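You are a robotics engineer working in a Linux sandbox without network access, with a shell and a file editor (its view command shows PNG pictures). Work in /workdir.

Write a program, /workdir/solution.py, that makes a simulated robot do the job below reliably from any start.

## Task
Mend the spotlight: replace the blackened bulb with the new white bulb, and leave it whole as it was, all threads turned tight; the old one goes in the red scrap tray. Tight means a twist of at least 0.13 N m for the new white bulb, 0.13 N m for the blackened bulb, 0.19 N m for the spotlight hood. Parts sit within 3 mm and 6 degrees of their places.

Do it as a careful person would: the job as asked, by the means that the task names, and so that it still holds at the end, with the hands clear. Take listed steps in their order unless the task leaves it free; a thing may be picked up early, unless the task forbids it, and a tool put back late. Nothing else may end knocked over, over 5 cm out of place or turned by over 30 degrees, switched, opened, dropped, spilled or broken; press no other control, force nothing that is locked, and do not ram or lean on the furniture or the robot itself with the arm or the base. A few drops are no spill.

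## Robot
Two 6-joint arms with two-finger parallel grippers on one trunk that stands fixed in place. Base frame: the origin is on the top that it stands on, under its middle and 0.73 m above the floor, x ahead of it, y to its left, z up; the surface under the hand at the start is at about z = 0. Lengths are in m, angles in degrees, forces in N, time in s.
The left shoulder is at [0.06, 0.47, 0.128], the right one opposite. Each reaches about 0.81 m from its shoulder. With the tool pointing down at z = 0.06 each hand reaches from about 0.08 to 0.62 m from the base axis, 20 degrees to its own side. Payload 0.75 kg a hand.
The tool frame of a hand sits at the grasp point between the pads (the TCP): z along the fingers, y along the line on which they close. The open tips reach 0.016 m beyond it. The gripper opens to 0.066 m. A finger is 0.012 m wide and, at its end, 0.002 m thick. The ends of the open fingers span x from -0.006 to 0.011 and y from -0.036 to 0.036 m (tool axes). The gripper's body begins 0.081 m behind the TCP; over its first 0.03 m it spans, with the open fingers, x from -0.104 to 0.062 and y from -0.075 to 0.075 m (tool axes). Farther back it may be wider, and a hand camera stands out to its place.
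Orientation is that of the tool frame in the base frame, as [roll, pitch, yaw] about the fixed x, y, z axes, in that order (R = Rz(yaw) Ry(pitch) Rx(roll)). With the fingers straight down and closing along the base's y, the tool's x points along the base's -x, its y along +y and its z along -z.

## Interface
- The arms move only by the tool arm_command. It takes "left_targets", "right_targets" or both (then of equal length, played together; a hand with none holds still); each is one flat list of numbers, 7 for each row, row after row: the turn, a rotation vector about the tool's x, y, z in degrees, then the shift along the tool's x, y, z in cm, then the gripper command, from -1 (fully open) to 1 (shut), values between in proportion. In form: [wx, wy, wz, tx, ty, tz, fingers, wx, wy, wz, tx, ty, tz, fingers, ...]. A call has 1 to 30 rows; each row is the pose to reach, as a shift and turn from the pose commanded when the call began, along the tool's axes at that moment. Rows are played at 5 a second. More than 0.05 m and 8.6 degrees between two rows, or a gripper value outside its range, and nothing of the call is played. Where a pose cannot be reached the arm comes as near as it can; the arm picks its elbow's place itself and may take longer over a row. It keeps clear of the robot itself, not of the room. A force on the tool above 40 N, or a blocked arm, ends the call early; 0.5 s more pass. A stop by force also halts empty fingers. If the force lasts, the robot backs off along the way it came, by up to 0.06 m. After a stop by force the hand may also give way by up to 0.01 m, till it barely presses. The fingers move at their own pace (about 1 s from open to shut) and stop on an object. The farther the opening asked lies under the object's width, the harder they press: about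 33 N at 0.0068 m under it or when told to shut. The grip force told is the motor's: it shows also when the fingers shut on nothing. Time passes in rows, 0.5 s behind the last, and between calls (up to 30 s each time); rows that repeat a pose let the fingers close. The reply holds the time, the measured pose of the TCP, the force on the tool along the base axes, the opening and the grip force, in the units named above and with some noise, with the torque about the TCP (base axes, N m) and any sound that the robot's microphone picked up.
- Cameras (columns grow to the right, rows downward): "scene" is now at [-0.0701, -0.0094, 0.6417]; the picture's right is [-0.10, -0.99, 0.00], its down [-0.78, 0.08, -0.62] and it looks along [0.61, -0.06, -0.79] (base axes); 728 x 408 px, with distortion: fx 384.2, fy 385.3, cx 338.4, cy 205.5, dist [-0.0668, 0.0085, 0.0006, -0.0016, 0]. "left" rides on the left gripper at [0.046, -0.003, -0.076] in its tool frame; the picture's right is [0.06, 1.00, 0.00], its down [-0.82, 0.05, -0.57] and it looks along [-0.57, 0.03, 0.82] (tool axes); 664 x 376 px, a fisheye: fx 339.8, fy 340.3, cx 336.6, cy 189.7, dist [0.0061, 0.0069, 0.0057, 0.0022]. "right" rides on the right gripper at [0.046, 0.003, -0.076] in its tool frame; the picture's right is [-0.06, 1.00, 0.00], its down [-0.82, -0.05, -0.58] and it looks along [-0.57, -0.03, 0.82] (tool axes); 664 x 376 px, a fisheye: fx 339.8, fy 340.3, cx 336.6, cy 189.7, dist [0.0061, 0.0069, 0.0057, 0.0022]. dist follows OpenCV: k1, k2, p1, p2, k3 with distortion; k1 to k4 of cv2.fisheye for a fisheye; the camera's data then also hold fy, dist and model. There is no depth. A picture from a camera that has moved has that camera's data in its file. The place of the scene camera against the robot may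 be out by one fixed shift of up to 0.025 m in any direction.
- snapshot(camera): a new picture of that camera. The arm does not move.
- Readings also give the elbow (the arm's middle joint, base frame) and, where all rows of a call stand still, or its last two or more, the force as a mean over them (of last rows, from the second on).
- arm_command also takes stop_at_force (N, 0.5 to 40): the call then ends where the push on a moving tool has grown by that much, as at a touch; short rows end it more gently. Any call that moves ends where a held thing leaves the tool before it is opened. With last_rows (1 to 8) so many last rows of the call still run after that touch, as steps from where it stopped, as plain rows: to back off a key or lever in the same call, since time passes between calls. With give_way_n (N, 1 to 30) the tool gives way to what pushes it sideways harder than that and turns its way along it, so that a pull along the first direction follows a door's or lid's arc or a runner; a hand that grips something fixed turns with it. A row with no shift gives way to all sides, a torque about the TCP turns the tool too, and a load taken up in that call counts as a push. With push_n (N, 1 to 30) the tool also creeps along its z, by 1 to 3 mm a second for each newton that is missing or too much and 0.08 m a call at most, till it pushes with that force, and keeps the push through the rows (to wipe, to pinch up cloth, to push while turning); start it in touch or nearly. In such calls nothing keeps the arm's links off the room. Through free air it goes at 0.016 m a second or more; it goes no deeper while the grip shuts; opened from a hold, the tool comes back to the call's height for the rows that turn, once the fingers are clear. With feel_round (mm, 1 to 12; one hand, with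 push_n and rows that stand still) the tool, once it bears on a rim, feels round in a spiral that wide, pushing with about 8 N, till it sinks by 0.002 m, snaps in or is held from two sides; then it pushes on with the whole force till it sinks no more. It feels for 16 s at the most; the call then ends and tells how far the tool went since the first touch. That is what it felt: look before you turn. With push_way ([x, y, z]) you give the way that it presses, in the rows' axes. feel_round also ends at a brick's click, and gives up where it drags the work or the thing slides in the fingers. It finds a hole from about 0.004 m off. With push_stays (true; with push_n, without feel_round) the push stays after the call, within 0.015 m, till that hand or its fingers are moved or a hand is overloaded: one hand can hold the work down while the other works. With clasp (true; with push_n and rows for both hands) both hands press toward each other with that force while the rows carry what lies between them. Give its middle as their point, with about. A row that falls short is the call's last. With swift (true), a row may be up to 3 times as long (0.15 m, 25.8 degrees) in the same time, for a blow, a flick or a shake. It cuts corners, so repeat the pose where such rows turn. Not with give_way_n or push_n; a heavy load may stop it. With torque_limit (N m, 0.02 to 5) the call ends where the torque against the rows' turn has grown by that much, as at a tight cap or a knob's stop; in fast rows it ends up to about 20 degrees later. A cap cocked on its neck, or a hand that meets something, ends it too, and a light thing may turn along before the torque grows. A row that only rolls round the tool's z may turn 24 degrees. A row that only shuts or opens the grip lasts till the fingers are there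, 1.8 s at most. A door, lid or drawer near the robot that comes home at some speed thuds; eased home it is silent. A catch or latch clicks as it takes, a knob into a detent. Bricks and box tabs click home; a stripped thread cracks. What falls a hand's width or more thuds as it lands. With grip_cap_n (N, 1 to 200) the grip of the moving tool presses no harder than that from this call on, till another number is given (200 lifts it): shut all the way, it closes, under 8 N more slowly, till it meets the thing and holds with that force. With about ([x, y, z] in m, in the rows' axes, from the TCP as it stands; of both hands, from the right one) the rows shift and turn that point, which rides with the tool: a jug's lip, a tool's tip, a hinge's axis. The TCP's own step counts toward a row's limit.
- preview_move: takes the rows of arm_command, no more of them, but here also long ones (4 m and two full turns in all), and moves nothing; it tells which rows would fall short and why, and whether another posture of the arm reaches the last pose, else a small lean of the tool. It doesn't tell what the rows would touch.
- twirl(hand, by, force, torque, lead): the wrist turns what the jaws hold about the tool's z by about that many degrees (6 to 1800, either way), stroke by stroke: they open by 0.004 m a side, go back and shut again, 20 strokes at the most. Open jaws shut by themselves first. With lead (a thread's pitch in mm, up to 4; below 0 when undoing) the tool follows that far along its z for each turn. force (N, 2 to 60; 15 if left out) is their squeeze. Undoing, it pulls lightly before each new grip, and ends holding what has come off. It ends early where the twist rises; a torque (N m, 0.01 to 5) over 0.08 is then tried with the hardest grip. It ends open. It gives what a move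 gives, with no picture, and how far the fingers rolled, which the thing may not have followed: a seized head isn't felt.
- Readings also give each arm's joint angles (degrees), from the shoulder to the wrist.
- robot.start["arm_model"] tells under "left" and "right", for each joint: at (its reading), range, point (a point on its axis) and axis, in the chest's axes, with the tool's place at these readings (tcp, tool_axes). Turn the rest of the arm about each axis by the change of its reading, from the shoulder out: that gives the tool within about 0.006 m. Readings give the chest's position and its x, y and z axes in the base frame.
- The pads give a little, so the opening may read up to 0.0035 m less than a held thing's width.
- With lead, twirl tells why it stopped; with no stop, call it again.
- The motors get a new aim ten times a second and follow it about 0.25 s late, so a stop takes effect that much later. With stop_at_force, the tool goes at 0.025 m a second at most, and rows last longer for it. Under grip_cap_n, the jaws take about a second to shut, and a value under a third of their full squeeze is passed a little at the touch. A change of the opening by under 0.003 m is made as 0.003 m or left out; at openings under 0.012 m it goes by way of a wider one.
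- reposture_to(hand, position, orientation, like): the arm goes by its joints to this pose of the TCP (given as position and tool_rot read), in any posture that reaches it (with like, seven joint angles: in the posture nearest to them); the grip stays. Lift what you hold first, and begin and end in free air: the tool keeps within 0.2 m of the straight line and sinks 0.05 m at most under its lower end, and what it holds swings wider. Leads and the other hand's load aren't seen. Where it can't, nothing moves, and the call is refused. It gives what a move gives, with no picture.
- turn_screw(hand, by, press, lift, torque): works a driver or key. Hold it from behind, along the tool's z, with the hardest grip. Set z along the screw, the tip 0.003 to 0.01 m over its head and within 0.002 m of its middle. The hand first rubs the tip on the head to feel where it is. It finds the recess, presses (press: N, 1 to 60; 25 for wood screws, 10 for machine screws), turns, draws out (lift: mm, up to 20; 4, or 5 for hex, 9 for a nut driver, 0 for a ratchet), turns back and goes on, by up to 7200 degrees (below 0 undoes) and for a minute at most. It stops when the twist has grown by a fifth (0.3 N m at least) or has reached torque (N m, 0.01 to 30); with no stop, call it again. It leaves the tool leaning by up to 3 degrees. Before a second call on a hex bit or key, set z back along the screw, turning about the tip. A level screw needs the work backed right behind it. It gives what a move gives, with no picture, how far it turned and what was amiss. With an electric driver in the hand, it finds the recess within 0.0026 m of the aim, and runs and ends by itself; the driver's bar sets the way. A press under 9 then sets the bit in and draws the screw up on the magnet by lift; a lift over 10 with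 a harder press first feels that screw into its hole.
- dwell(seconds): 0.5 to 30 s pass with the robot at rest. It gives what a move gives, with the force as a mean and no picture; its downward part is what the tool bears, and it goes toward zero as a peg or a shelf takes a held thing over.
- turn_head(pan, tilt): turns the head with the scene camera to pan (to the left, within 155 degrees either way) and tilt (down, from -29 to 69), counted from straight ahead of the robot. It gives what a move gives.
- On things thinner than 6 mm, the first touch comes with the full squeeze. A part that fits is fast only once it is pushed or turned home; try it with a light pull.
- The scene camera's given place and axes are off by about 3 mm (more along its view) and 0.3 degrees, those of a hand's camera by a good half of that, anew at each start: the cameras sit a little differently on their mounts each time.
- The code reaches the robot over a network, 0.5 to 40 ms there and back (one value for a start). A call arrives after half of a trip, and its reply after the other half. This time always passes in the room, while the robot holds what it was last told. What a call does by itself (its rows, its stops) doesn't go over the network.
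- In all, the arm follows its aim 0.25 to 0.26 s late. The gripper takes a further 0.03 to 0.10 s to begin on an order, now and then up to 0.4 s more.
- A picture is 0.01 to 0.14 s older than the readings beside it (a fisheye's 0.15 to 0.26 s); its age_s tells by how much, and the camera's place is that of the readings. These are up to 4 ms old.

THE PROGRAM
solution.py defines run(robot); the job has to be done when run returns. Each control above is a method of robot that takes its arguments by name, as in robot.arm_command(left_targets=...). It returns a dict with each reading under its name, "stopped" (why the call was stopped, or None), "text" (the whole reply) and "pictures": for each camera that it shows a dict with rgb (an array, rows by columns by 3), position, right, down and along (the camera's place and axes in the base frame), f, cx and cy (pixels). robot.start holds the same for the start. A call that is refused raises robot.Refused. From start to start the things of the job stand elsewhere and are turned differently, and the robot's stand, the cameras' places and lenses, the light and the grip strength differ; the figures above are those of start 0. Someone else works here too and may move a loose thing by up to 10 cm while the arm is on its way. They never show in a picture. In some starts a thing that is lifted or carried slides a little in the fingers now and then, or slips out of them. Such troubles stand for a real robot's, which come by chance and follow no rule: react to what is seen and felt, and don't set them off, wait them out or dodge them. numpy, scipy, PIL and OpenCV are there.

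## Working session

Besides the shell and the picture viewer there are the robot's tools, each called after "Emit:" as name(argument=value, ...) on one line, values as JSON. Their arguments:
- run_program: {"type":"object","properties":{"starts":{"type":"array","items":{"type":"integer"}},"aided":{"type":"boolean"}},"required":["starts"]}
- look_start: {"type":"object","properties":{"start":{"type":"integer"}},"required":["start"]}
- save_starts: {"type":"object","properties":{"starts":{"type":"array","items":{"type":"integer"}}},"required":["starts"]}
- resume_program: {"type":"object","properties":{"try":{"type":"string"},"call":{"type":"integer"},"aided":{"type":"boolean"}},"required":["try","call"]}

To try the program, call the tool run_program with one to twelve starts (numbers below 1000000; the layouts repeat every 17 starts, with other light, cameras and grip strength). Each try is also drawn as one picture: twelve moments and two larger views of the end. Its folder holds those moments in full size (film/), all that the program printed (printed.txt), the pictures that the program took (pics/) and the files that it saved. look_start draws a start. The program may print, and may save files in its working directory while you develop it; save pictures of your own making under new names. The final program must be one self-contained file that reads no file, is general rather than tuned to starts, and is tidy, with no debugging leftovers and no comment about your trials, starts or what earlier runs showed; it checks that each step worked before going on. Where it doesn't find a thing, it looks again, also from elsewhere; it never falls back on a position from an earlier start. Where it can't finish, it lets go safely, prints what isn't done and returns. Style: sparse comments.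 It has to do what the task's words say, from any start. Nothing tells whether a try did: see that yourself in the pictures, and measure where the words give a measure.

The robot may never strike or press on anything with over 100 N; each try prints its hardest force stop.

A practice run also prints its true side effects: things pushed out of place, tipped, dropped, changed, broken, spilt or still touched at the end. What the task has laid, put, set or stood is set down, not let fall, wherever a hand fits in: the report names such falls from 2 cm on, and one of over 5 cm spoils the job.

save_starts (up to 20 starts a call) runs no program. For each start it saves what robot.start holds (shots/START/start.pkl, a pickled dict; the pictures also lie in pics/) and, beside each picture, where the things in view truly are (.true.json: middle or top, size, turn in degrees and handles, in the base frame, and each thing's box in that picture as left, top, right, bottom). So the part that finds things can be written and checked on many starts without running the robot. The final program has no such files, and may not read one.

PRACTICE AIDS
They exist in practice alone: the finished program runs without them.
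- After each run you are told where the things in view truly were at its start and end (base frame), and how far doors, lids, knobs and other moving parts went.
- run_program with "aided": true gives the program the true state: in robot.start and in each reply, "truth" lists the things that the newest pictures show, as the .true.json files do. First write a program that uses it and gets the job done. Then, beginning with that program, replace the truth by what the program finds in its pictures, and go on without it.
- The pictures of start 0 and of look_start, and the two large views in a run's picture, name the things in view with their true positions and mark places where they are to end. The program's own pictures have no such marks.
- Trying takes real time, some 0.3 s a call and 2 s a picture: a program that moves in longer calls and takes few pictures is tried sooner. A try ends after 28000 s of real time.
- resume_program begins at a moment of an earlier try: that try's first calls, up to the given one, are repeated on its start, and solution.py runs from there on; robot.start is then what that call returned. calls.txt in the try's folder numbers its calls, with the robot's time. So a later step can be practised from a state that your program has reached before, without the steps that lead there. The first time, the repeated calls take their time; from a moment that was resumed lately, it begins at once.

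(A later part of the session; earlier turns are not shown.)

```bash
cd /workdir && cat build.sh && wc -l src/*.py dev/rec.py
```

```text
#!/bin/bash
# dev build: build.sh [extra file];  final: build.sh final
cd /workdir
if [ "$1" = final ]; then cat src/*.py | grep -v '# DEV$' > solution.py
else cat src/*.py $@ dev/rec.py > solution.py; fi
python -m py_compile solution.py && wc -l solution.py; rm -rf __pycache__
  150 src/10_geometry.py
  227 src/20_view.py
  130 src/30_shapes.py
   93 src/35_survey.py
  189 src/40_arm.py
  477 src/50_job.py
   85 dev/rec.py
 1351 total
```

```bash
cd /workdir && cat src/00*.py src/10_geometry.py src/20_view.py
```

```text
from collections import namedtuple

import cv2
import numpy as np
from scipy import ndimage
from scipy.spatial.transform import Rotation

X, Y, Z = np.eye(3)
norm = np.linalg.norm


class Trouble(Exception):
    """A step did not come out as it should."""


def unit(v):
    return v / np.maximum(norm(v, axis=-1, keepdims=True), 1e-12)


def turn(vector):
    return cv2.Rodrigues(np.radians(np.asarray(vector, float)))[0]


def turn_vector(R):
    return Rotation.from_matrix(R).as_rotvec(degrees=True)


def angle(a, b):
    return np.degrees(np.arctan2(norm(np.cross(a, b)), a @ b))


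def swing(a, b, part=1.0):
    """The shortest turn from direction a toward direction b."""
    return turn(unit(np.cross(a, b)) * angle(a, b) * part)


def heading(yaw):
    return turn(Z * yaw) @ X


def yaw_of(v):
    return np.degrees(np.arctan2(v[1], v[0]))


def level(p, z=0.0):
    return np.array([p[0], p[1], z])


def pointing_down(yaw):
    """Tool orientation with the fingers down and the camera looking toward yaw."""
    return turn(Z * yaw) @ np.diag([-1.0, 1.0, -1.0])


class Pose(namedtuple('Pose', 'p R')):
    def __matmul__(self, other):
        return Pose(self.at(other.p), self.R @ other.R)

    def at(self, local):
        return np.asarray(local) @ self.R.T + self.p

    def local(self, points):
        return (np.asarray(points) - self.p) @ self.R

    def inverse(self):
        return Pose(-self.p @ self.R, self.R.T)

    def shifted(self, by):
        return Pose(self.p + by, self.R)

    def turned(self, R, about):
        return Pose(about + R @ (self.p - about), R @ self.R)

    def spun(self, by):
        return Pose(self.p, self.R @ turn(Z * by))

    def spun_like(self, other):
        return Pose(self.p, swing(other.axis, self.axis) @ other.R)

    @property
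    def axis(self):
        return self.R[:, 2]

    @property
    def yaw(self):
        return yaw_of(self.R[:, 0])


def standing(p, yaw=0.0):
    return Pose(np.array(p, float), turn(Z * yaw))


def leaning(p, along, yaw, tilt):
    """A pose whose axis leans toward yaw and passes through p, that far along it."""
    R = turn(Z * yaw) @ turn(Y * tilt)
    return Pose(p - along * R[:, 2], R)


class Chain:
    """Kinematics of one arm, in its six moving joints."""

    def __init__(self, model, chest):
        self.moving = [i for i, axis in enumerate(model['axis']) if norm(axis) > 0.5]
        self.at = np.array(model['at'])[self.moving]
        self.range = np.array(model['range'])[self.moving]
        self.point = np.array(model['point'])[self.moving] + chest
        self.axis = unit(np.array(model['axis'])[self.moving])
        self.tcp = np.array(model['tcp']) + chest
        self.tool = Rotation.from_matrix(np.array(model['tool_axes']).T).as_matrix()
        self.shoulder = self.point[1]
        self.sense = np.sign(self.axis[5] @ self.tool[:, 2])

    def frames(self, q):
        R, shift, points, axes = np.eye(3), np.zeros(3), [], []
        for point, axis, change in zip(self.point, self.axis, q - self.at):
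            points.append(R @ point + shift)
            axes.append(R @ axis)
            R = R @ turn(axis * change)
            shift = points[-1] - R @ point
        return R @ self.tcp + shift, R @ self.tool, np.array(points), np.array(axes)

    def pose(self, q):
        return Pose(*self.frames(q)[:2])

    def follow(self, p, R, q):
        """Joint angles for a pose, continued from q; None if out of reach."""
        q = np.array(q, float)
        for _ in range(30):
            here, facing, points, axes = self.frames(q)
            miss = np.r_[p - here, np.radians(turn_vector(R @ facing.T))]
            if np.abs(miss).max() < 1e-5:
                return q
            J = np.hstack([np.cross(axes, here - points), axes]).T
            step = np.degrees(np.linalg.solve(J.T @ J + 1e-6 * np.eye(6), J.T @ miss))
            q += step / max(1, np.abs(step).max() / 25)
        return None

    def solve(self, p, R):
        """Joint angles for a pose, elbow up and well within the limits; else None."""
        to_wrist = p - 0.2 * R[:, 2] - self.shoulder
        if norm(to_wrist) > 0.595 or norm(to_wrist[:2]) < 0.12:
            return None
        q = np.array([yaw_of(to_wrist) * self.axis[0, 2], 0, 90, 0, 90, 0])
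        facing = self.pose(q)[1]
        q[5] = self.sense * turn_vector((swing(facing[:, 2], R[:, 2]) @ facing).T @ R)[2]
        q = self.follow(p, R, q)
        if q is None:
            return None
        q[5] = (q[5] + 180) % 360 - 180
        inside = (q > self.range[:, 0] + 5) & (q < self.range[:, 1] - 5)
        return q if inside.all() and q[4] > 15 else None


class View:
    """One picture with its camera. R holds the picture's right, down and along as columns."""

    def __init__(self, picture):
        self.rgb = np.ascontiguousarray(picture['rgb'])
        self.p = np.array(picture['position'], float)
        self.R = Rotation.from_matrix(np.array([picture['right'], picture['down'], picture['along']]).T).as_matrix()
        self.f = np.array([picture['f'], picture.get('fy', picture['f'])])
        self.c = np.array([picture['cx'], picture['cy']])
        self.dist = np.r_[picture.get('dist', []), np.zeros(5)]
        self.fisheye = picture.get('model') == 'fisheye'
        self.tone = cv2.GaussianBlur(self.rgb @ np.float32([0.7, 0.3, 0]), (0, 0), 0.8)
        self.gradient = np.dstack(np.gradient(self.tone)[::-1])
        self.clear = np.zeros(self.tone.shape, np.float32)
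        self.clear[3:-3, 3:-3] = 1

    def pixels(self, local):
        x, y, z = np.moveaxis(local, -1, 0)
        k = self.dist
        if self.fisheye:
            r = np.maximum(np.hypot(x, y), 1e-12)
            a = np.arctan2(r, z)
            gain = a * np.polyval([k[3], k[2], k[1], k[0], 1], a * a) / r
            u, v = x * gain, y * gain
        else:
            x, y = x / np.maximum(z, 1e-3), y / np.maximum(z, 1e-3)
            s = x * x + y * y
            gain = np.polyval([k[4], k[1], k[0], 1], s)
            u = x * gain + 2 * k[2] * x * y + k[3] * (s + 2 * x * x)
            v = y * gain + 2 * k[3] * x * y + k[2] * (s + 2 * y * y)
        return np.stack([u, v], -1) * self.f + self.c

    def project(self, points):
        return self.pixels((np.asarray(points) - self.p) @ self.R)

    def rays(self, uv):
        uv = np.asarray(uv, float)
        flat = (uv - self.c) / self.f
        for _ in range(10):
            r = norm(flat, axis=-1, keepdims=True)
            parts = (unit(flat) * np.sin(r), np.cos(r)) if self.fisheye else (flat, np.ones_like(r))
            local = np.concatenate(parts, -1)
            flat = flat + (uv - self.pixels(local)) / self.f
        return unit(local) @ self.R.T

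    def on_level(self, uv, z):
        rays = self.rays(uv)
        return self.p + rays * (z - self.p[2]) / rays[..., 2:]

    def covered(self, hulls, margin=3):
        """The part of the picture that the hulls of these sets of points cover."""
        mask = np.zeros(self.tone.shape, np.uint8)
        for points in hulls:
            hull = cv2.convexHull(self.project(points).round().astype(np.int32))
            cv2.fillConvexPoly(mask, hull, 1)
            cv2.polylines(mask, [hull], True, 1, 2 * margin)
        return mask > 0

    def blank(self, *hulls):
        self.clear[self.covered(hulls)] = 0

    def edge_offsets(self, uv, normal, sign, reach):
        """How far along each normal the best edge of that sign lies, and how clear it is (0 to 1)."""
        steps = np.arange(-reach - 1, reach + 1.01, 0.25)
        line = uv[:, None] + steps[:, None] * normal[:, None]
        beside = normal[:, None, ::-1] * [1, -1]
        profile = np.mean([sample(self.tone, line + k * beside, cv2.INTER_CUBIC) for k in (-1, 0, 1)], 0)
        slope, steps = signed(profile[:, 4:] - profile[:, :-4], sign[:, None]), steps[3:-3]
        peaks = slope[:, 1:-1] * ((slope[:, 1:-1] >= slope[:, 2:]) & (slope[:, 1:-1] >= slope[:, :-2]))
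        peaks = np.maximum(peaks - 1.5, 0)
        best = (np.sqrt(peaks) * np.exp(-0.5 * (steps / reach) ** 2)).argmax(1)
        strength = peaks[np.arange(len(best)), best]
        facing = (unit(sample(self.gradient, uv + steps[best, None] * normal)) * normal).sum(1)
        return steps[best], strength / np.hypot(strength, 3) * facing ** 4


def sample(image, uv, how=cv2.INTER_LINEAR):
    flat = np.float32(uv).reshape(-1, uv.shape[-2], 2)
    return cv2.remap(image, flat, None, how, borderMode=cv2.BORDER_REPLICATE).reshape(uv.shape[:-1] + image.shape[2:])


def signed(slope, sign):
    return np.where(sign == 0, np.abs(slope), slope * sign)


def edges(points, along, across, sign, side=0):
    """Rows of point, direction of the edge, direction across it, the sign of the step in brightness,
    and the side from which the edge shows. 0 stands for either."""
    flags = np.ones((len(points), 1))
    return np.hstack([*np.broadcast_arrays(points, along, across), flags * np.c_[sign], flags * side])


def circle(count):
    a = np.linspace(0, 2 * np.pi, count, endpoint=False)
    return np.c_[np.cos(a), np.sin(a), 0 * a]


def ring(radius, z, sign, side=0, count=48, centre=(0, 0), across=None):
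    out = circle(count)
    return edges(level(centre, z) + radius * out, np.cross(Z, out), out if across is None else across, sign, side)


def line(a, b, across, sign, count, side=0):
    a, b = np.array(a, float), np.array(b, float)
    return edges(a + np.linspace(0.05, 0.95, count)[:, None] * (b - a), unit(b - a), across, sign, side)


class Shape:
    """A thing's visible edges, and the profile (radius, z) that is turned about its z axis."""

    def __init__(self, profile, marks, outline=None):
        self.profile, self.marks, self.outline = np.array(profile, float), np.vstack(marks), outline
        self.radius, self.height = self.profile.max(0)

    def holds(self, points):
        radius = np.interp(points[..., 2], self.profile[:, 1], self.profile[:, 0], 0, 0)
        return norm(points[..., :2], axis=-1) < radius - 0.0003

    def hides(self, points, eye):
        sight = unit(eye - points)
        nearest = -(points[:, :2] * sight[:, :2]).sum(1) / ((sight[:, :2] ** 2).sum(1) + 1e-12)
        levels = (self.profile[:, 1] - points[:, 2:]) / (sight[:, 2:] + 1e-12)
        far = np.clip(np.c_[nearest, levels - 1e-5, levels + 1e-5], 0.001, norm(eye - points, axis=1)[:, None])
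        behind = self.holds(points[:, None] + sight[:, None] * far[..., None]).any(1)
        return np.where(self.holds(points), sight[:, 2] < 0.5, behind)

    def contour(self, eye):
        """Where the turned surface grazes the line of sight."""
        run = np.diff(self.profile, axis=0)
        slants = np.arctan2(-run[:, 0], run[:, 1])
        rows = []
        for start, step, slant, onward, sign in zip(self.profile, run, slants, np.r_[slants[1:], 1.5], self.outline):
            if sign is not None:
                rows += [(*(start + unit(step) * s), slant, sign) for s in np.arange(0.0005, norm(step), 0.001)]
                rows += [(*(start + step), a, sign) for a in np.arange(slant, onward, 0.03)]
        r, z, slant, sign = np.array(rows).T
        cosine = (r - np.tan(slant) * (eye[2] - z)) / max(norm(eye[:2]), 1e-9)
        r, z, slant, sign, cosine = (np.tile(v[np.abs(cosine) < 1], 2) for v in (r, z, slant, sign, cosine))
        a = np.arctan2(eye[1], eye[0]) + np.arccos(cosine) * np.repeat([1, -1], len(r) // 2)
        points = np.c_[r * np.cos(a), r * np.sin(a), z]
        normals = np.c_[np.cos(slant) * np.cos(a), np.cos(slant) * np.sin(a), np.sin(slant)]
        return edges(points, unit(np.cross(normals, eye - points)), normals, sign)

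    def seen_from(self, eye):
        found = np.vstack([self.marks, self.contour(eye)]) if self.outline else self.marks
        facing = ((eye - found[:, :3]) * found[:, 6:9]).sum(1) * found[:, 10] >= 0
        return found[facing & ~self.hides(found[:, :3], eye)]

    def hull(self):
        return np.vstack([circle(24) * r + Z * z for r, z in self.profile])


def trace(view, shape, pose):
    """A shape's edges in a picture: points in space, pixels, normals in the picture and signs."""
    found = shape.seen_from(pose.local(view.p))
    cells = np.round(view.project(pose.at(found[:, :3])) / 2.5) @ [1, 4096]
    found = found[np.sort(np.unique(cells, return_index=True)[1])]
    points = pose.at(found[:, :3])
    uv = view.project(points)
    along, across = (view.project(points + 1e-4 * found[:, i:i + 3] @ pose.R.T) - uv for i in (3, 6))
    normal = unit(along[:, ::-1] * [1, -1])
    normal[(normal * across).sum(1) < 0] *= -1
    return points, uv, normal, found[:, 9]


def refine(view, shape, guess, slack, reaches=(6, 4, 3, 2, 2)):
    """Lay a shape's edges on the picture's. slack is how far (m, degrees) the guess may be out.

    Gives the pose and how well the edges agree (0 to 1)."""
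    pose, total = guess, np.zeros(6)
    prior = np.diag(np.r_[np.ones(3) * slack[0], np.ones(3) * np.radians(slack[1])] ** -2.0)
    for reach in reaches:
        points, uv, normal, sign = trace(view, shape, pose)
        shown = sample(view.clear, uv) > 0.5
        if shown.sum() < 12:
            return guess, 0.0
        offset, clarity = view.edge_offsets(uv, normal, sign, reach)
        clarity *= shown & (sample(view.clear, uv + offset[:, None] * normal) > 0.5)
        pivot = pose.at(Z * shape.height)
        pull = np.stack([((view.project(points + 1e-5 * e) - uv) * normal).sum(1) for e in (X, Y, Z)], 1) / 1e-5
        J, step = np.hstack([pull, np.cross(points - pivot, pull)]), np.zeros(6)
        for scale in reach * np.array([1, 0.6, 0.4, 0.25, 0.25, 0.25]):
            weighted = J.T * clarity / (scale ** 2 + (offset - J @ step) ** 2) / 8
            step = np.linalg.solve(weighted @ J + prior, weighted @ offset - prior @ total)
        total += step
        pose = pose.turned(turn(np.degrees(step[3:])), pivot).shifted(step[:3])
    return pose, clarity @ np.exp(-0.5 * (offset - J @ step) ** 2) / max(shown.sum(), 0.3 * len(shown))


def polish(view, shape, fit, slack, rounds=3):
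    """Try the fit again from poses around it, to get off a wrong edge."""
    for _ in range(rounds):
        pose, score = fit
        top = pose.at(Z * shape.height)
        seeds = [pose.turned(turn(by * way), top) for by in (6, 13) for way in circle(5) @ pose.R.T]
        seeds += [pose.shifted(k * way) for k in (-1, 1) for way in (0.06 * (top - view.p), 0.003 * pose.axis)]
        fit = max([fit] + [refine(view, shape, seed, slack) for seed in seeds], key=lambda entry: entry[1])
        if fit[1] < score + 0.02:
            break
    return fit


def sweep(view, shape, guesses, span, count=3):
    """Slide each guess over the level within span; gives the places where the edges agree best."""
    scale = view.f[0] / norm(guesses[0].at(Z * shape.height) - view.p)
    blur = float(np.clip(span * scale / 14, 1.2, 5))
    soft = cv2.GaussianBlur(np.log(view.tone + 30), (0, 0), blur)
    slope = np.dstack(np.gradient(soft)[::-1]) * blur * view.clear[..., None]
    slope /= norm(slope, axis=-1, keepdims=True) + 0.06
    ticks = np.arange(-span, span + 1e-9, 1.3 * blur / scale)
    shifts = np.stack(np.meshgrid(ticks, ticks, [0.0]), -1).reshape(-1, 3)
    ranked = []
    for guess in guesses:
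        points, _, normal, sign = (v[::2] for v in trace(view, shape, guess))
        seen = sample(slope, view.project(points + shifts[:, None]))
        stray = np.abs((seen * normal[:, ::-1] * [1, -1]).sum(-1))
        score = (signed((seen * normal).sum(-1), sign) - stray).mean(1)
        peaks = score == ndimage.maximum_filter(score.reshape(len(ticks), -1), 5).ravel()
        ranked += [(score[i], guess.shifted(shifts[i])) for i in np.flatnonzero(peaks)]
    return [pose for _, pose in sorted(ranked, key=lambda entry: -entry[0])[:count]]


def locate(view, shape, guesses, span, slack, reaches=(8, 6, 4, 3, 2, 2), count=4):
    fits = [refine(view, shape, seed, slack, reaches) for seed in sweep(view, shape, guesses, span, count)]
    return max(fits, key=lambda fit: fit[1])cat: 'src/00*.py': No such file or directory
```

```bash
cd /workdir && cat src/30_shapes.py src/35_survey.py
```

```text
def finger_edges(side):
    def at(x, y, z):
        return x, side * (0.033 + y), z
    return np.vstack([line(at(0.0079, 0.0023, 0.0176), at(0.0145, 0.0163, -0.015), X, 1, 16),
                      line(at(0.007, 0, 0.0157), at(-0.0003, 0, 0.0157), Z, 1, 12),
                      line(at(-0.0013, 0, 0.0157), at(-0.0065, 0, -0.015), -X, 1, 16)])


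def finger_hull(side, opening):
    tip = np.array([[0.0085, 0, 0.016], [0.0085, 0.003, 0.016], [-0.0013, 0, 0.016], [-0.0013, 0.003, 0.016]])
    root = np.array([[0.026, 0, -0.07], [0.026, 0.04, -0.07], [-0.017, 0, -0.07], [-0.017, 0.04, -0.07]])
    points = np.linspace(tip, root, 30).reshape(-1, 3)
    return (points + Y * opening / 2) * [1, side, 1]


def rectangle(x0, x1, half, z, sign, side):
    corners = np.array([[x0, -half, z], [x1, -half, z], [x1, half, z], [x0, half, z], [x0, -half, z]])
    return np.vstack([line(a, b, np.cross(unit(b - a), Z) - 0.2 * Z, sign, 40, side)
                      for a, b in zip(corners, corners[1:])])


def hood_rings(z):
    return [ring(0.029, z + 0.051, 0), ring(0.02035, z + 0.051, 0), ring(0.0183, z + 0.0491, 0, -1),
            ring(0.029, z + 0.0403, 1, across=Z), ring(0.029, z + 0.0195, -1, across=Z)]


def lens_rings(z):
    return [ring(0.0165, z + 0.039, -1, 1), ring(0.0165, z + 0.0352, -1, -1)]


def bulb_shape(sign):
    """A bulb whose cap is brighter (1) or darker (-1) than what is around it, and so looks larger or smaller."""
    r = 0.0193 + 0.0002 * sign
    profile = [(0.003, 0.002), (0.0066, 0.0044), (0.0066, 0.019), (0.0068, 0.022), (0.0091, 0.0297), (r, 0.0447),
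               (r, 0.0496), (r, 0.0576), (0.0122, 0.0622), (0, 0.064)]
    marks = [ring(r, 0.0496, sign, count=120, across=Z), ring(r, 0.0574, 0, count=40, across=Z)]
    return Shape(profile, marks, [None, 0, None, 0, 0, 0, -sign, -sign, -sign])


def lamp_with(shape, z):
    """The lamp with its uppermost part at that height."""
    if shape is HOOD:
        return Shape([(0.029, 0.01), (0.029, z + HOOD.height)], PLATE + hood_rings(z) + lens_rings(NECK_TOP))
    marks = shape.marks + np.eye(11)[2] * z
    if shape is LENS:
        return Shape(BARREL + [(LENS.radius, z + LENS.height)], PLATE + [marks, ring(0.0291, 0.0572, 0)])
    head = shape.profile[6:] + [0, z]
    return Shape(BARREL + [(shape.radius, NECK_TOP - 0.0004), *head], [OPEN_LAMP.marks, marks[:120:2]],
                 [None] * 5 + shape.outline[6:])


NECK_TOP = 0.068
HOOD_SEAT, HOOD_PITCH = 0.060, 0.0015
BULB_SEAT, BULB_PITCH = 0.026, 0.00282
TURNS = 3

FINGERS = Shape([(0, 0), (0, 0.01)], [finger_edges(1), finger_edges(-1)])
PLATE = [rectangle(-0.0502, 0.14, 0.08, 0.009, 1, -1), rectangle(-0.0502, 0.14, 0.08, 0.009, -1, 1),
         ring(0.0363, 0.0237, 0, count=40, centre=(0.082, 0))]
BARREL = [(0.029, 0.01), (0.029, 0.057), (0.025, 0.058), (0.025, NECK_TOP - 0.0005)]
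OPEN_LAMP = Shape(BARREL, PLATE + [ring(0.0291, 0.0572, 0), ring(0.0251, 0.0675, 0), ring(0.0215, 0.0678, 0)])
HOOD = Shape([(0.029, 0), (0.029, 0.051)], hood_rings(0))
LENS = Shape([(0.0245, 0), (0.0245, 0.039)],
             lens_rings(0) + [ring(0.0245, 0.039, 1, -1), ring(0.0245, 0.039, -1, 1), ring(0.0165, 0.039, 1, -1)])
NEW_BULB, OLD_BULB = bulb_shape(1), bulb_shape(-1)
HOLDER = Shape([(0.02, 0.008), (0.02, 0.03)], [ring(0.02, 0.03, -1), ring(0.0075, 0.03, 1, count=16)])
WHOLE_LAMP = lamp_with(HOOD, HOOD_SEAT)
LAMP_BASE = Shape([(0.03, 0.01), (0.03, 0.116)], PLATE)


class Solid(namedtuple('Solid', 'x y half_x half_y radius height')):
    """An upright block with rounded corners."""

    def distance(self, points):
        out = np.abs(points[..., :2] - self[:2]) - self[2:4]
        beside = norm(np.maximum(out, 0), axis=-1) + np.minimum(out.max(-1), 0) - self.radius
        above = points[..., 2] - self.height
        return np.where((beside > 0) & (above > 0), np.hypot(beside, above), np.maximum(beside, above))

    def hull(self):
        rim = circle(24) * self.radius + np.sign(circle(24)) * level(self[2:4]) + level(self)
        return np.vstack([rim, rim + Z * self.height])


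PLATE_SOLID, FOOT_SOLID = Solid(0.045, 0, 0.095, 0.08, 0, 0.009), Solid(0.082, 0, 0.007, 0.034, 0.03, 0.05)
BOARD_SOLID, RING_SOLID = Solid(0, 0, 0, 0, 0.064, 0.008), Solid(0, 0, 0, 0, 0.02, 0.03)
TRAY_FLOOR = Solid(0, 0, 0.07, 0.06, 0, 0.004)
TRAY_WALLS = [wall for side in (1, -1) for wall in (Solid(side * 0.068, 0, 0, 0.058, 0.002, 0.03),
                                                    Solid(0, side * 0.058, 0.068, 0, 0.002, 0.03))]


def box_points(x0, x1, half, z0, z1):
    return np.stack(np.meshgrid(np.linspace(x0, x1, 9), np.linspace(-half, half, 7), np.linspace(z0, z1, 4)),
                    -1).reshape(-1, 3)


HAND = np.vstack([box_points(-0.04, 0.04, 0.077, -0.075, -0.15), box_points(-0.106, 0.064, 0.035, -0.075, -0.12),
                  box_points(-0.05, 0.05, 0.05, -0.15, -0.27)])


class Part:
    """A part of the lamp. waist is where along its axis it is gripped, seat its height when it is home."""

    def __init__(self, name, shape, waist, seat, squeeze, pitch=0.0, twist=0.0):
        self.name, self.shape, self.waist, self.seat = name, shape, waist, seat
        self.squeeze, self.pitch, self.twist = squeeze, pitch, twist
        self.width = 2 * shape.radius
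        self.opening = min(self.width + 0.012, 0.066)
        self.pose, self.proud = None, 0.0

    def grip(self, lean=0.0):
        """Its pose in the tool frame, with its lower end leaning toward the camera."""
        R = turn(Y * lean) @ np.diag([1.0, -1.0, -1.0])
        pad = 0.003 if lean else 0.001 * (self.shape.radius < 0.02)
        return Pose(np.array([pad, 0, 0.0105]) - self.waist * R[:, 2], R)

    def resting_poses(self, p):
        """The ways in which it may rest with its waist over p."""
        if self.shape.outline:
            lying = [leaning(level(p, z), self.waist, yaw, 73) for yaw in range(0, 360, 15) for z in (0.019, 0.028)]
            return lying + [standing(level(p, BOARD_SOLID.height))]
        return [standing(level(p))]

    def solid(self):
        half = self.shape.height / 2
        top = self.pose.at(self.shape.hull())[:, 2].max()
        return (standing(level(self.pose.at(Z * half)), yaw_of(self.pose.axis)),
                Solid(0, 0, 0.7 * half * norm(self.pose.axis[:2]), 0, self.shape.radius, top))


CELL = 0.005
GRID = np.stack(np.meshgrid(np.arange(-0.1, 0.7, CELL), np.arange(-0.8, 0.8, CELL), 0.0, indexing='ij'), -1)[:, :, 0]


def in_grid(values, points):
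    index = np.clip(np.round((points[..., :2] - GRID[0, 0, :2]) / CELL), 0, np.array(values.shape) - 1).astype(int)
    return values[index[..., 0], index[..., 1]]


def blobs(mask, least, most):
    count, labels, stats, _ = cv2.connectedComponentsWithStats(mask.astype(np.uint8))
    return [np.argwhere(labels == i)[:, ::-1] for i in range(1, count) if least <= stats[i, cv2.CC_STAT_AREA] <= most]


def best_of(fits, least):
    pose, score = max(fits, key=lambda fit: fit[1], default=(None, 0))
    log('best_of', sorted(np.round([f[1] for f in fits], 2))[::-1][:3])  # DEV
    return pose if score > least else None


class Survey:
    """The table as the head camera shows it."""

    def __init__(self, view):
        self.view = view
        colour = np.log(cv2.GaussianBlur(np.float32(view.rgb), (0, 0), 1.5) + 4)
        middle = GRID[(np.abs(GRID[..., 0] - 0.25) < 0.17) & (np.abs(GRID[..., 1]) < 0.35)]
        colour -= np.median(sample(colour, view.project(middle)), 0)
        even = np.hypot(*np.gradient(colour.mean(2))) < 0.018
        plain = ndimage.binary_opening(even & (np.ptp(colour, axis=2) < 0.25) & (colour.mean(2) > -0.9), iterations=3)
        labels = ndimage.label(plain)[0]
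        self.bare = plain & (np.bincount(labels.ravel()) > 6000)[labels] & (view.clear > 0)
        share = np.float32(self.bare)[..., None] + 1e-4
        colour -= cv2.GaussianBlur(colour * share, (0, 0), 30) / cv2.GaussianBlur(share, (0, 0), 30)[..., None]
        self.light = colour.mean(2)
        self.red, self.blue = colour[..., 0] - colour[..., 1], colour[..., 2] - colour[..., 1]

    def on_table(self, mask):
        return sample(np.float32(mask), self.view.project(GRID))

    def places(self, mask, least, most, z=0.025):
        found = [self.view.on_level(blob.mean(0), z) for blob in blobs(mask, least, most)]
        return [p for p in found if -0.05 < p[0] < 0.58 and abs(p[1]) < 0.7]

    def lamp(self):
        bluish = (self.blue - self.red > 0.08) & (np.abs(self.light + 0.6) < 0.5) & (self.view.clear > 0)
        share = cv2.GaussianBlur(self.on_table(bluish), (0, 0), 0.045 / CELL)
        peaks = (share == ndimage.maximum_filter(share, 9)) & (share > 0.1) & (GRID[..., 0] > 0)
        fits = []
        for middle in GRID[peaks][np.argsort(-share[peaks])[:3]]:
            guesses = [standing(middle - PLATE_SOLID.x * heading(yaw), yaw) for yaw in range(0, 360, 6)]
            fits.append(locate(self.view, LAMP_BASE, guesses, 0.06, (0.03, 1), count=12))
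        return best_of(fits, 0.65)

    def tray(self):
        found = blobs((self.red > 0.5) & (self.blue > -0.25), 300, np.inf)
        if not found:
            return None
        middle, sides, yaw = cv2.minAreaRect(np.float32(self.view.on_level(max(found, key=len), 0.015)[:, :2]))
        log('tray', np.round(sides, 3))  # DEV
        return standing(level(middle), yaw + 90 * (sides[1] > sides[0])) if min(sides) > 0.1 else None

    def holder(self):
        tops = self.places((self.red > 0.15) & (self.blue < -0.25), 80, 1500, RING_SOLID.height)
        return best_of([locate(self.view, HOLDER, [standing(level(p))], 0.01, (0.003, 1), (3, 2, 2)) for p in tops], 0.6)

    def unknown(self, hulls):
        return ~self.bare & ~self.view.covered(hulls, 6)

    def candidates(self, part, hulls, near):
        """Places at which a loose part may be, the likeliest first. hulls are those of the known things."""
        unknown = self.unknown(hulls)
        bright = ndimage.binary_opening((np.abs(self.red - self.blue) < 0.25) & (self.light > 0.1))
        ranked = []
        for p in self.places(ndimage.binary_opening(unknown, iterations=6), 150, 5000) + self.places(bright, 30, 1500):
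            if sample(np.float32(unknown), self.view.project(level(p) + 0.075 * circle(24))).mean() < 0.45:
                pose, score = locate(self.view, part.shape, part.resting_poses(p), 0.02, (0.002, 8), (3, 2, 2), 16)
                ranked += [(score - 0.5 * norm(p - near), pose.at(Z * part.waist))] * bool(score > 0.2)
        ranked.sort(key=lambda entry: -entry[0])
        log('candidates', ranked)  # DEV
        return [p for _, p in ranked]

    def heights(self, hulls):
        """How high the large unknown things may stand."""
        labels = ndimage.label(ndimage.binary_opening(self.on_table(self.unknown(hulls)) > 0.5, iterations=6))[0]
        large = (labels > 0) & (np.bincount(labels.ravel()) * CELL ** 2 > 0.015)[labels]
        return 3 * CELL * ndimage.distance_transform_edt(large)

    def room(self):
        """The distance from each place on the table to the nearest thing."""
        return CELL * ndimage.distance_transform_edt(self.on_table(self.bare) > 0.5)
```

```bash
cd /workdir && cat src/40_arm.py
```

```text
class Arm:
    """One arm. Its pose is that of its readings, corrected by what its camera has shown."""

    FRICTION = np.array([0.17, 0.75, 0.35, 0.08, 0.12, 0.1])
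    OPEN, CRUISE = 0.066, 0.17

    def __init__(self, robot, side):
        self.robot, self.side = robot, side
        self.chain = Chain(robot.start['arm_model'][side], np.array(robot.start['chest position']))
        self.read(robot.start)
        self.aim, self.stopped, self.opening = self.q.copy(), None, self.OPEN
        self.offset, self.sag, self.lead = np.zeros((3, 6))
        self.mount = self.held = self.grip = None

    def read(self, reply):
        def value(name):
            return np.array(reply[f'{self.side}_{name}'], float)
        self.reading = Pose(value('position'), Rotation.from_euler('xyz', value('tool_rot'), degrees=True).as_matrix())
        rough = value('joint angles')[self.chain.moving]
        fine = self.chain.follow(*self.reading, rough)
        self.q = rough if fine is None else fine
        self.force, self.twist = value('wrist_force'), -value('wrist_torque') @ self.reading.axis
        self.width = float(value('gripper_width'))

    @property
    def pose(self):
        return self.chain.pose(self.q + self.offset)

    @property
    def wrist(self):
        """How far the wrist is rolled in the sense that tightens."""
        return self.q[5] * self.chain.sense

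    def solve(self, pose):
        q = self.chain.solve(*pose)
        return None if q is None else q - self.offset

    def send(self, rows, aim, **options):
        grip = float(np.clip(1 - 2 * self.opening / self.OPEN, -1, 1))
        targets = [float(x) for row in rows for x in (*row, grip)]
        reply = self.robot.arm_command(**{self.side + '_targets': targets}, **options)
        self.read(reply)
        self.stopped = reply['stopped'] or ('out of reach' if 'out of reach' in reply['text'] else None)
        self.aim = self.q.copy() if self.stopped else aim
        return not self.stopped

    def play(self, aims, **options):
        for first in range(0, len(aims), 20):
            batch = aims[first:first + 20]
            p0, R0 = self.chain.pose(self.aim)
            rows = [np.r_[turn_vector(R0.T @ R), 100 * R0.T @ (p - p0)] for p, R in map(self.chain.pose, batch)]
            if not self.send(rows, batch[-1], **options):
                return False
        return True

    def path(self, goal, stride):
        """Joint angles along the straight way to goal, the wrist rolling evenly."""
        (p0, R0), (p1, R1) = self.chain.pose(self.q), self.chain.pose(goal)
        count = int(max(norm(p1 - p0) / stride, angle(R0[:, 2], R1[:, 2]) / 5)) + 1
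        while True:
            q, way = self.q, [self.q]
            for part in np.linspace(0, 1, count + 1)[1:]:
                q = self.chain.follow(p0 + (p1 - p0) * part, swing(R0[:, 2], R1[:, 2], part) @ R0, q)
                if q is None or count > 300:
                    raise Trouble(f'the {self.side} arm has no straight way to its goal')
                way.append(np.r_[q[:5], self.q[5] + (goal[5] - self.q[5]) * part])
            facings = [self.chain.pose(q).R for q in way]
            widest = max(norm(turn_vector(a.T @ b)) for a, b in zip(facings, facings[1:]))
            if widest < 6:
                return way
            count = int(count * widest / 5.8) + 1

    def move(self, pose, stride=0.03, aside=(0, 0)):
        """One straight move; the aim makes up for each joint's sag and leads it by its friction.

        aside is a small level shift that is left to the wrist, whose joints stick least."""
        goal = self.solve(pose)
        if goal is None:
            raise Trouble(f'the {self.side} arm does not reach {np.round(pose.p, 3)}')
        if not self.stopped:
            self.sag = self.aim - self.lead - self.q
        here, _, points, axes = self.chain.frames(goal)
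        self.sag[3:5] += np.degrees(np.linalg.solve(np.cross(axes, here - points)[3:5, :2].T, aside[:2]))
        way, aims = self.path(goal, stride), []
        for before, q in zip(way, way[1:]):
            self.lead = np.clip(self.lead + 12 * self.FRICTION * (q - before), -self.FRICTION, self.FRICTION)
            aims.append(q + self.sag + self.lead)
        if not self.play(aims):
            raise Trouble(f'the {self.side} arm was stopped: {self.stopped}')

    def miss(self, pose):
        """How far the fingers, or the lower end of what they hold, are from where pose would put them."""
        point = self.grip.p if self.held else np.zeros(3)
        return pose.at(point) - self.pose.at(point)

    def settle(self, pose, within=0.0004):
        for _ in range(6):
            if norm(self.miss(pose)) < 0.0018 and norm(turn_vector(pose.R.T @ self.pose.R)) < 1:
                break
            self.move(pose, 0.01)
            log('  settle', -1000 * self.miss(pose), turn_vector(self.pose.R @ pose.R.T), self.force)  # DEV
        for _ in range(7):
            if norm(self.miss(pose)[:2]) < within:
                break
            self.move(self.pose, aside=0.8 * self.miss(pose))
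            log('  trim', -1000 * self.miss(pose), turn_vector(self.pose.R @ pose.R.T), self.force)  # DEV

    def feel(self, by, force, line=None):
        """Go up or down that far in short steps, unless something resists with that force; tells whether it did.

        With line, a pose, the tool is kept plumb with it."""
        start, sign = self.pose.p[2], np.sign(by)
        for _ in range(int(abs(by) / 0.001) + 12):
            if sign * (self.pose.p[2] - start - by) > 0:
                return False
            self.move(self.pose.shifted(sign * 0.002 * Z), aside=0.7 * self.miss(line or self.pose))
            log('  feel', -1000 * self.miss(line or self.pose)[:2], 1000 * (self.pose.p[2] - start), self.force)  # DEV
            if -sign * self.force[2] > force:
                break
        return True

    def above(self, pose):
        """The pose at carrying height, drawn in toward the shoulder as far as is needed to reach it."""
        raised = Pose(level(pose.p, max(pose.p[2], self.CRUISE)), pose.R)
        inward = unit(level(self.chain.shoulder - pose.p))
        options = (raised.shifted(by * inward) for by in np.arange(0, 0.1, 0.01))
        return next((option for option in options if self.solve(option) is not None), raised)

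    def rise(self):
        if self.pose.p[2] < self.CRUISE - 0.01:
            self.move(self.above(self.pose), 0.02)

    def travel(self, goal):
        """Go over everything on the table, and round the head's post."""
        self.rise()
        here, there = self.pose, self.above(goal)
        run = level(there.p - here.p)
        part = -here.p @ run / max(run @ run, 1e-9)
        nearest = level(here.p) + part * run
        if 0 < part < 1 and norm(nearest) < 0.14:
            self.move(Pose(level(0.16 * unit(nearest), self.CRUISE), swing(here.axis, there.axis, part) @ here.R))
        self.move(there)
        if norm(there.p - goal.p) > 0.002:
            self.move(goal, 0.015)

    def anchor(self):
        """Make the commanded pose a known one."""
        p, R = self.chain.pose(self.aim)
        orientation = Rotation.from_matrix(R).as_euler('xyz', degrees=True)
        like = np.zeros(7)
        like[self.chain.moving] = self.aim
        self.read(self.robot.reposture_to(hand=self.side, position=p.tolist(), orientation=orientation.tolist(),
                                          like=like.tolist()))

    def jaws(self, opening, **options):
        self.opening = opening
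        return self.send([np.zeros(6)], self.aim, **options)

    def roll(self, by, advance=0.0, pace=20.0, **options):
        count = int(abs(by) / pace) + 1
        rows = [np.array([0, 0, by, 0, 0, 100 * advance]) * (i + 1) / count for i in range(count)]
        aim = self.aim + np.eye(6)[5] * by * self.chain.sense
        p, R = self.chain.pose(aim)
        done = self.send(rows, self.chain.follow(p + advance * R[:, 2], R, aim), **options)
        log('  roll', by, self.wrist, self.twist, self.force, self.width, 1000 * self.pose.p)  # DEV
        return done

    def snapshot(self):
        self.read(self.robot.dwell(seconds=0.5))
        return View(self.robot.snapshot(camera=self.side)['pictures'][self.side])

    def find_camera(self):
        """Place the camera on the hand by the outline of the open fingers."""
        view = self.snapshot()
        view.p, view.R = given = self.reading.inverse() @ Pose(view.p, view.R)
        fingers, score = locate(view, FINGERS, [standing((0, 0, 0))], 0.006, (0.003, 0.2))
        log('fingers', self.side, 1000 * fingers.p, score)  # DEV
        if score < 0.5:
            raise Trouble(f'the {self.side} camera does not show the fingers')
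        self.mount = fingers.inverse() @ given

    def look(self):
        view = self.snapshot()
        view.p, view.R = self.pose @ self.mount
        view.blank(*(self.pose.at(finger_hull(side, self.width)) for side in (1, -1)))
        keep(view, self)  # DEV
        return view
```

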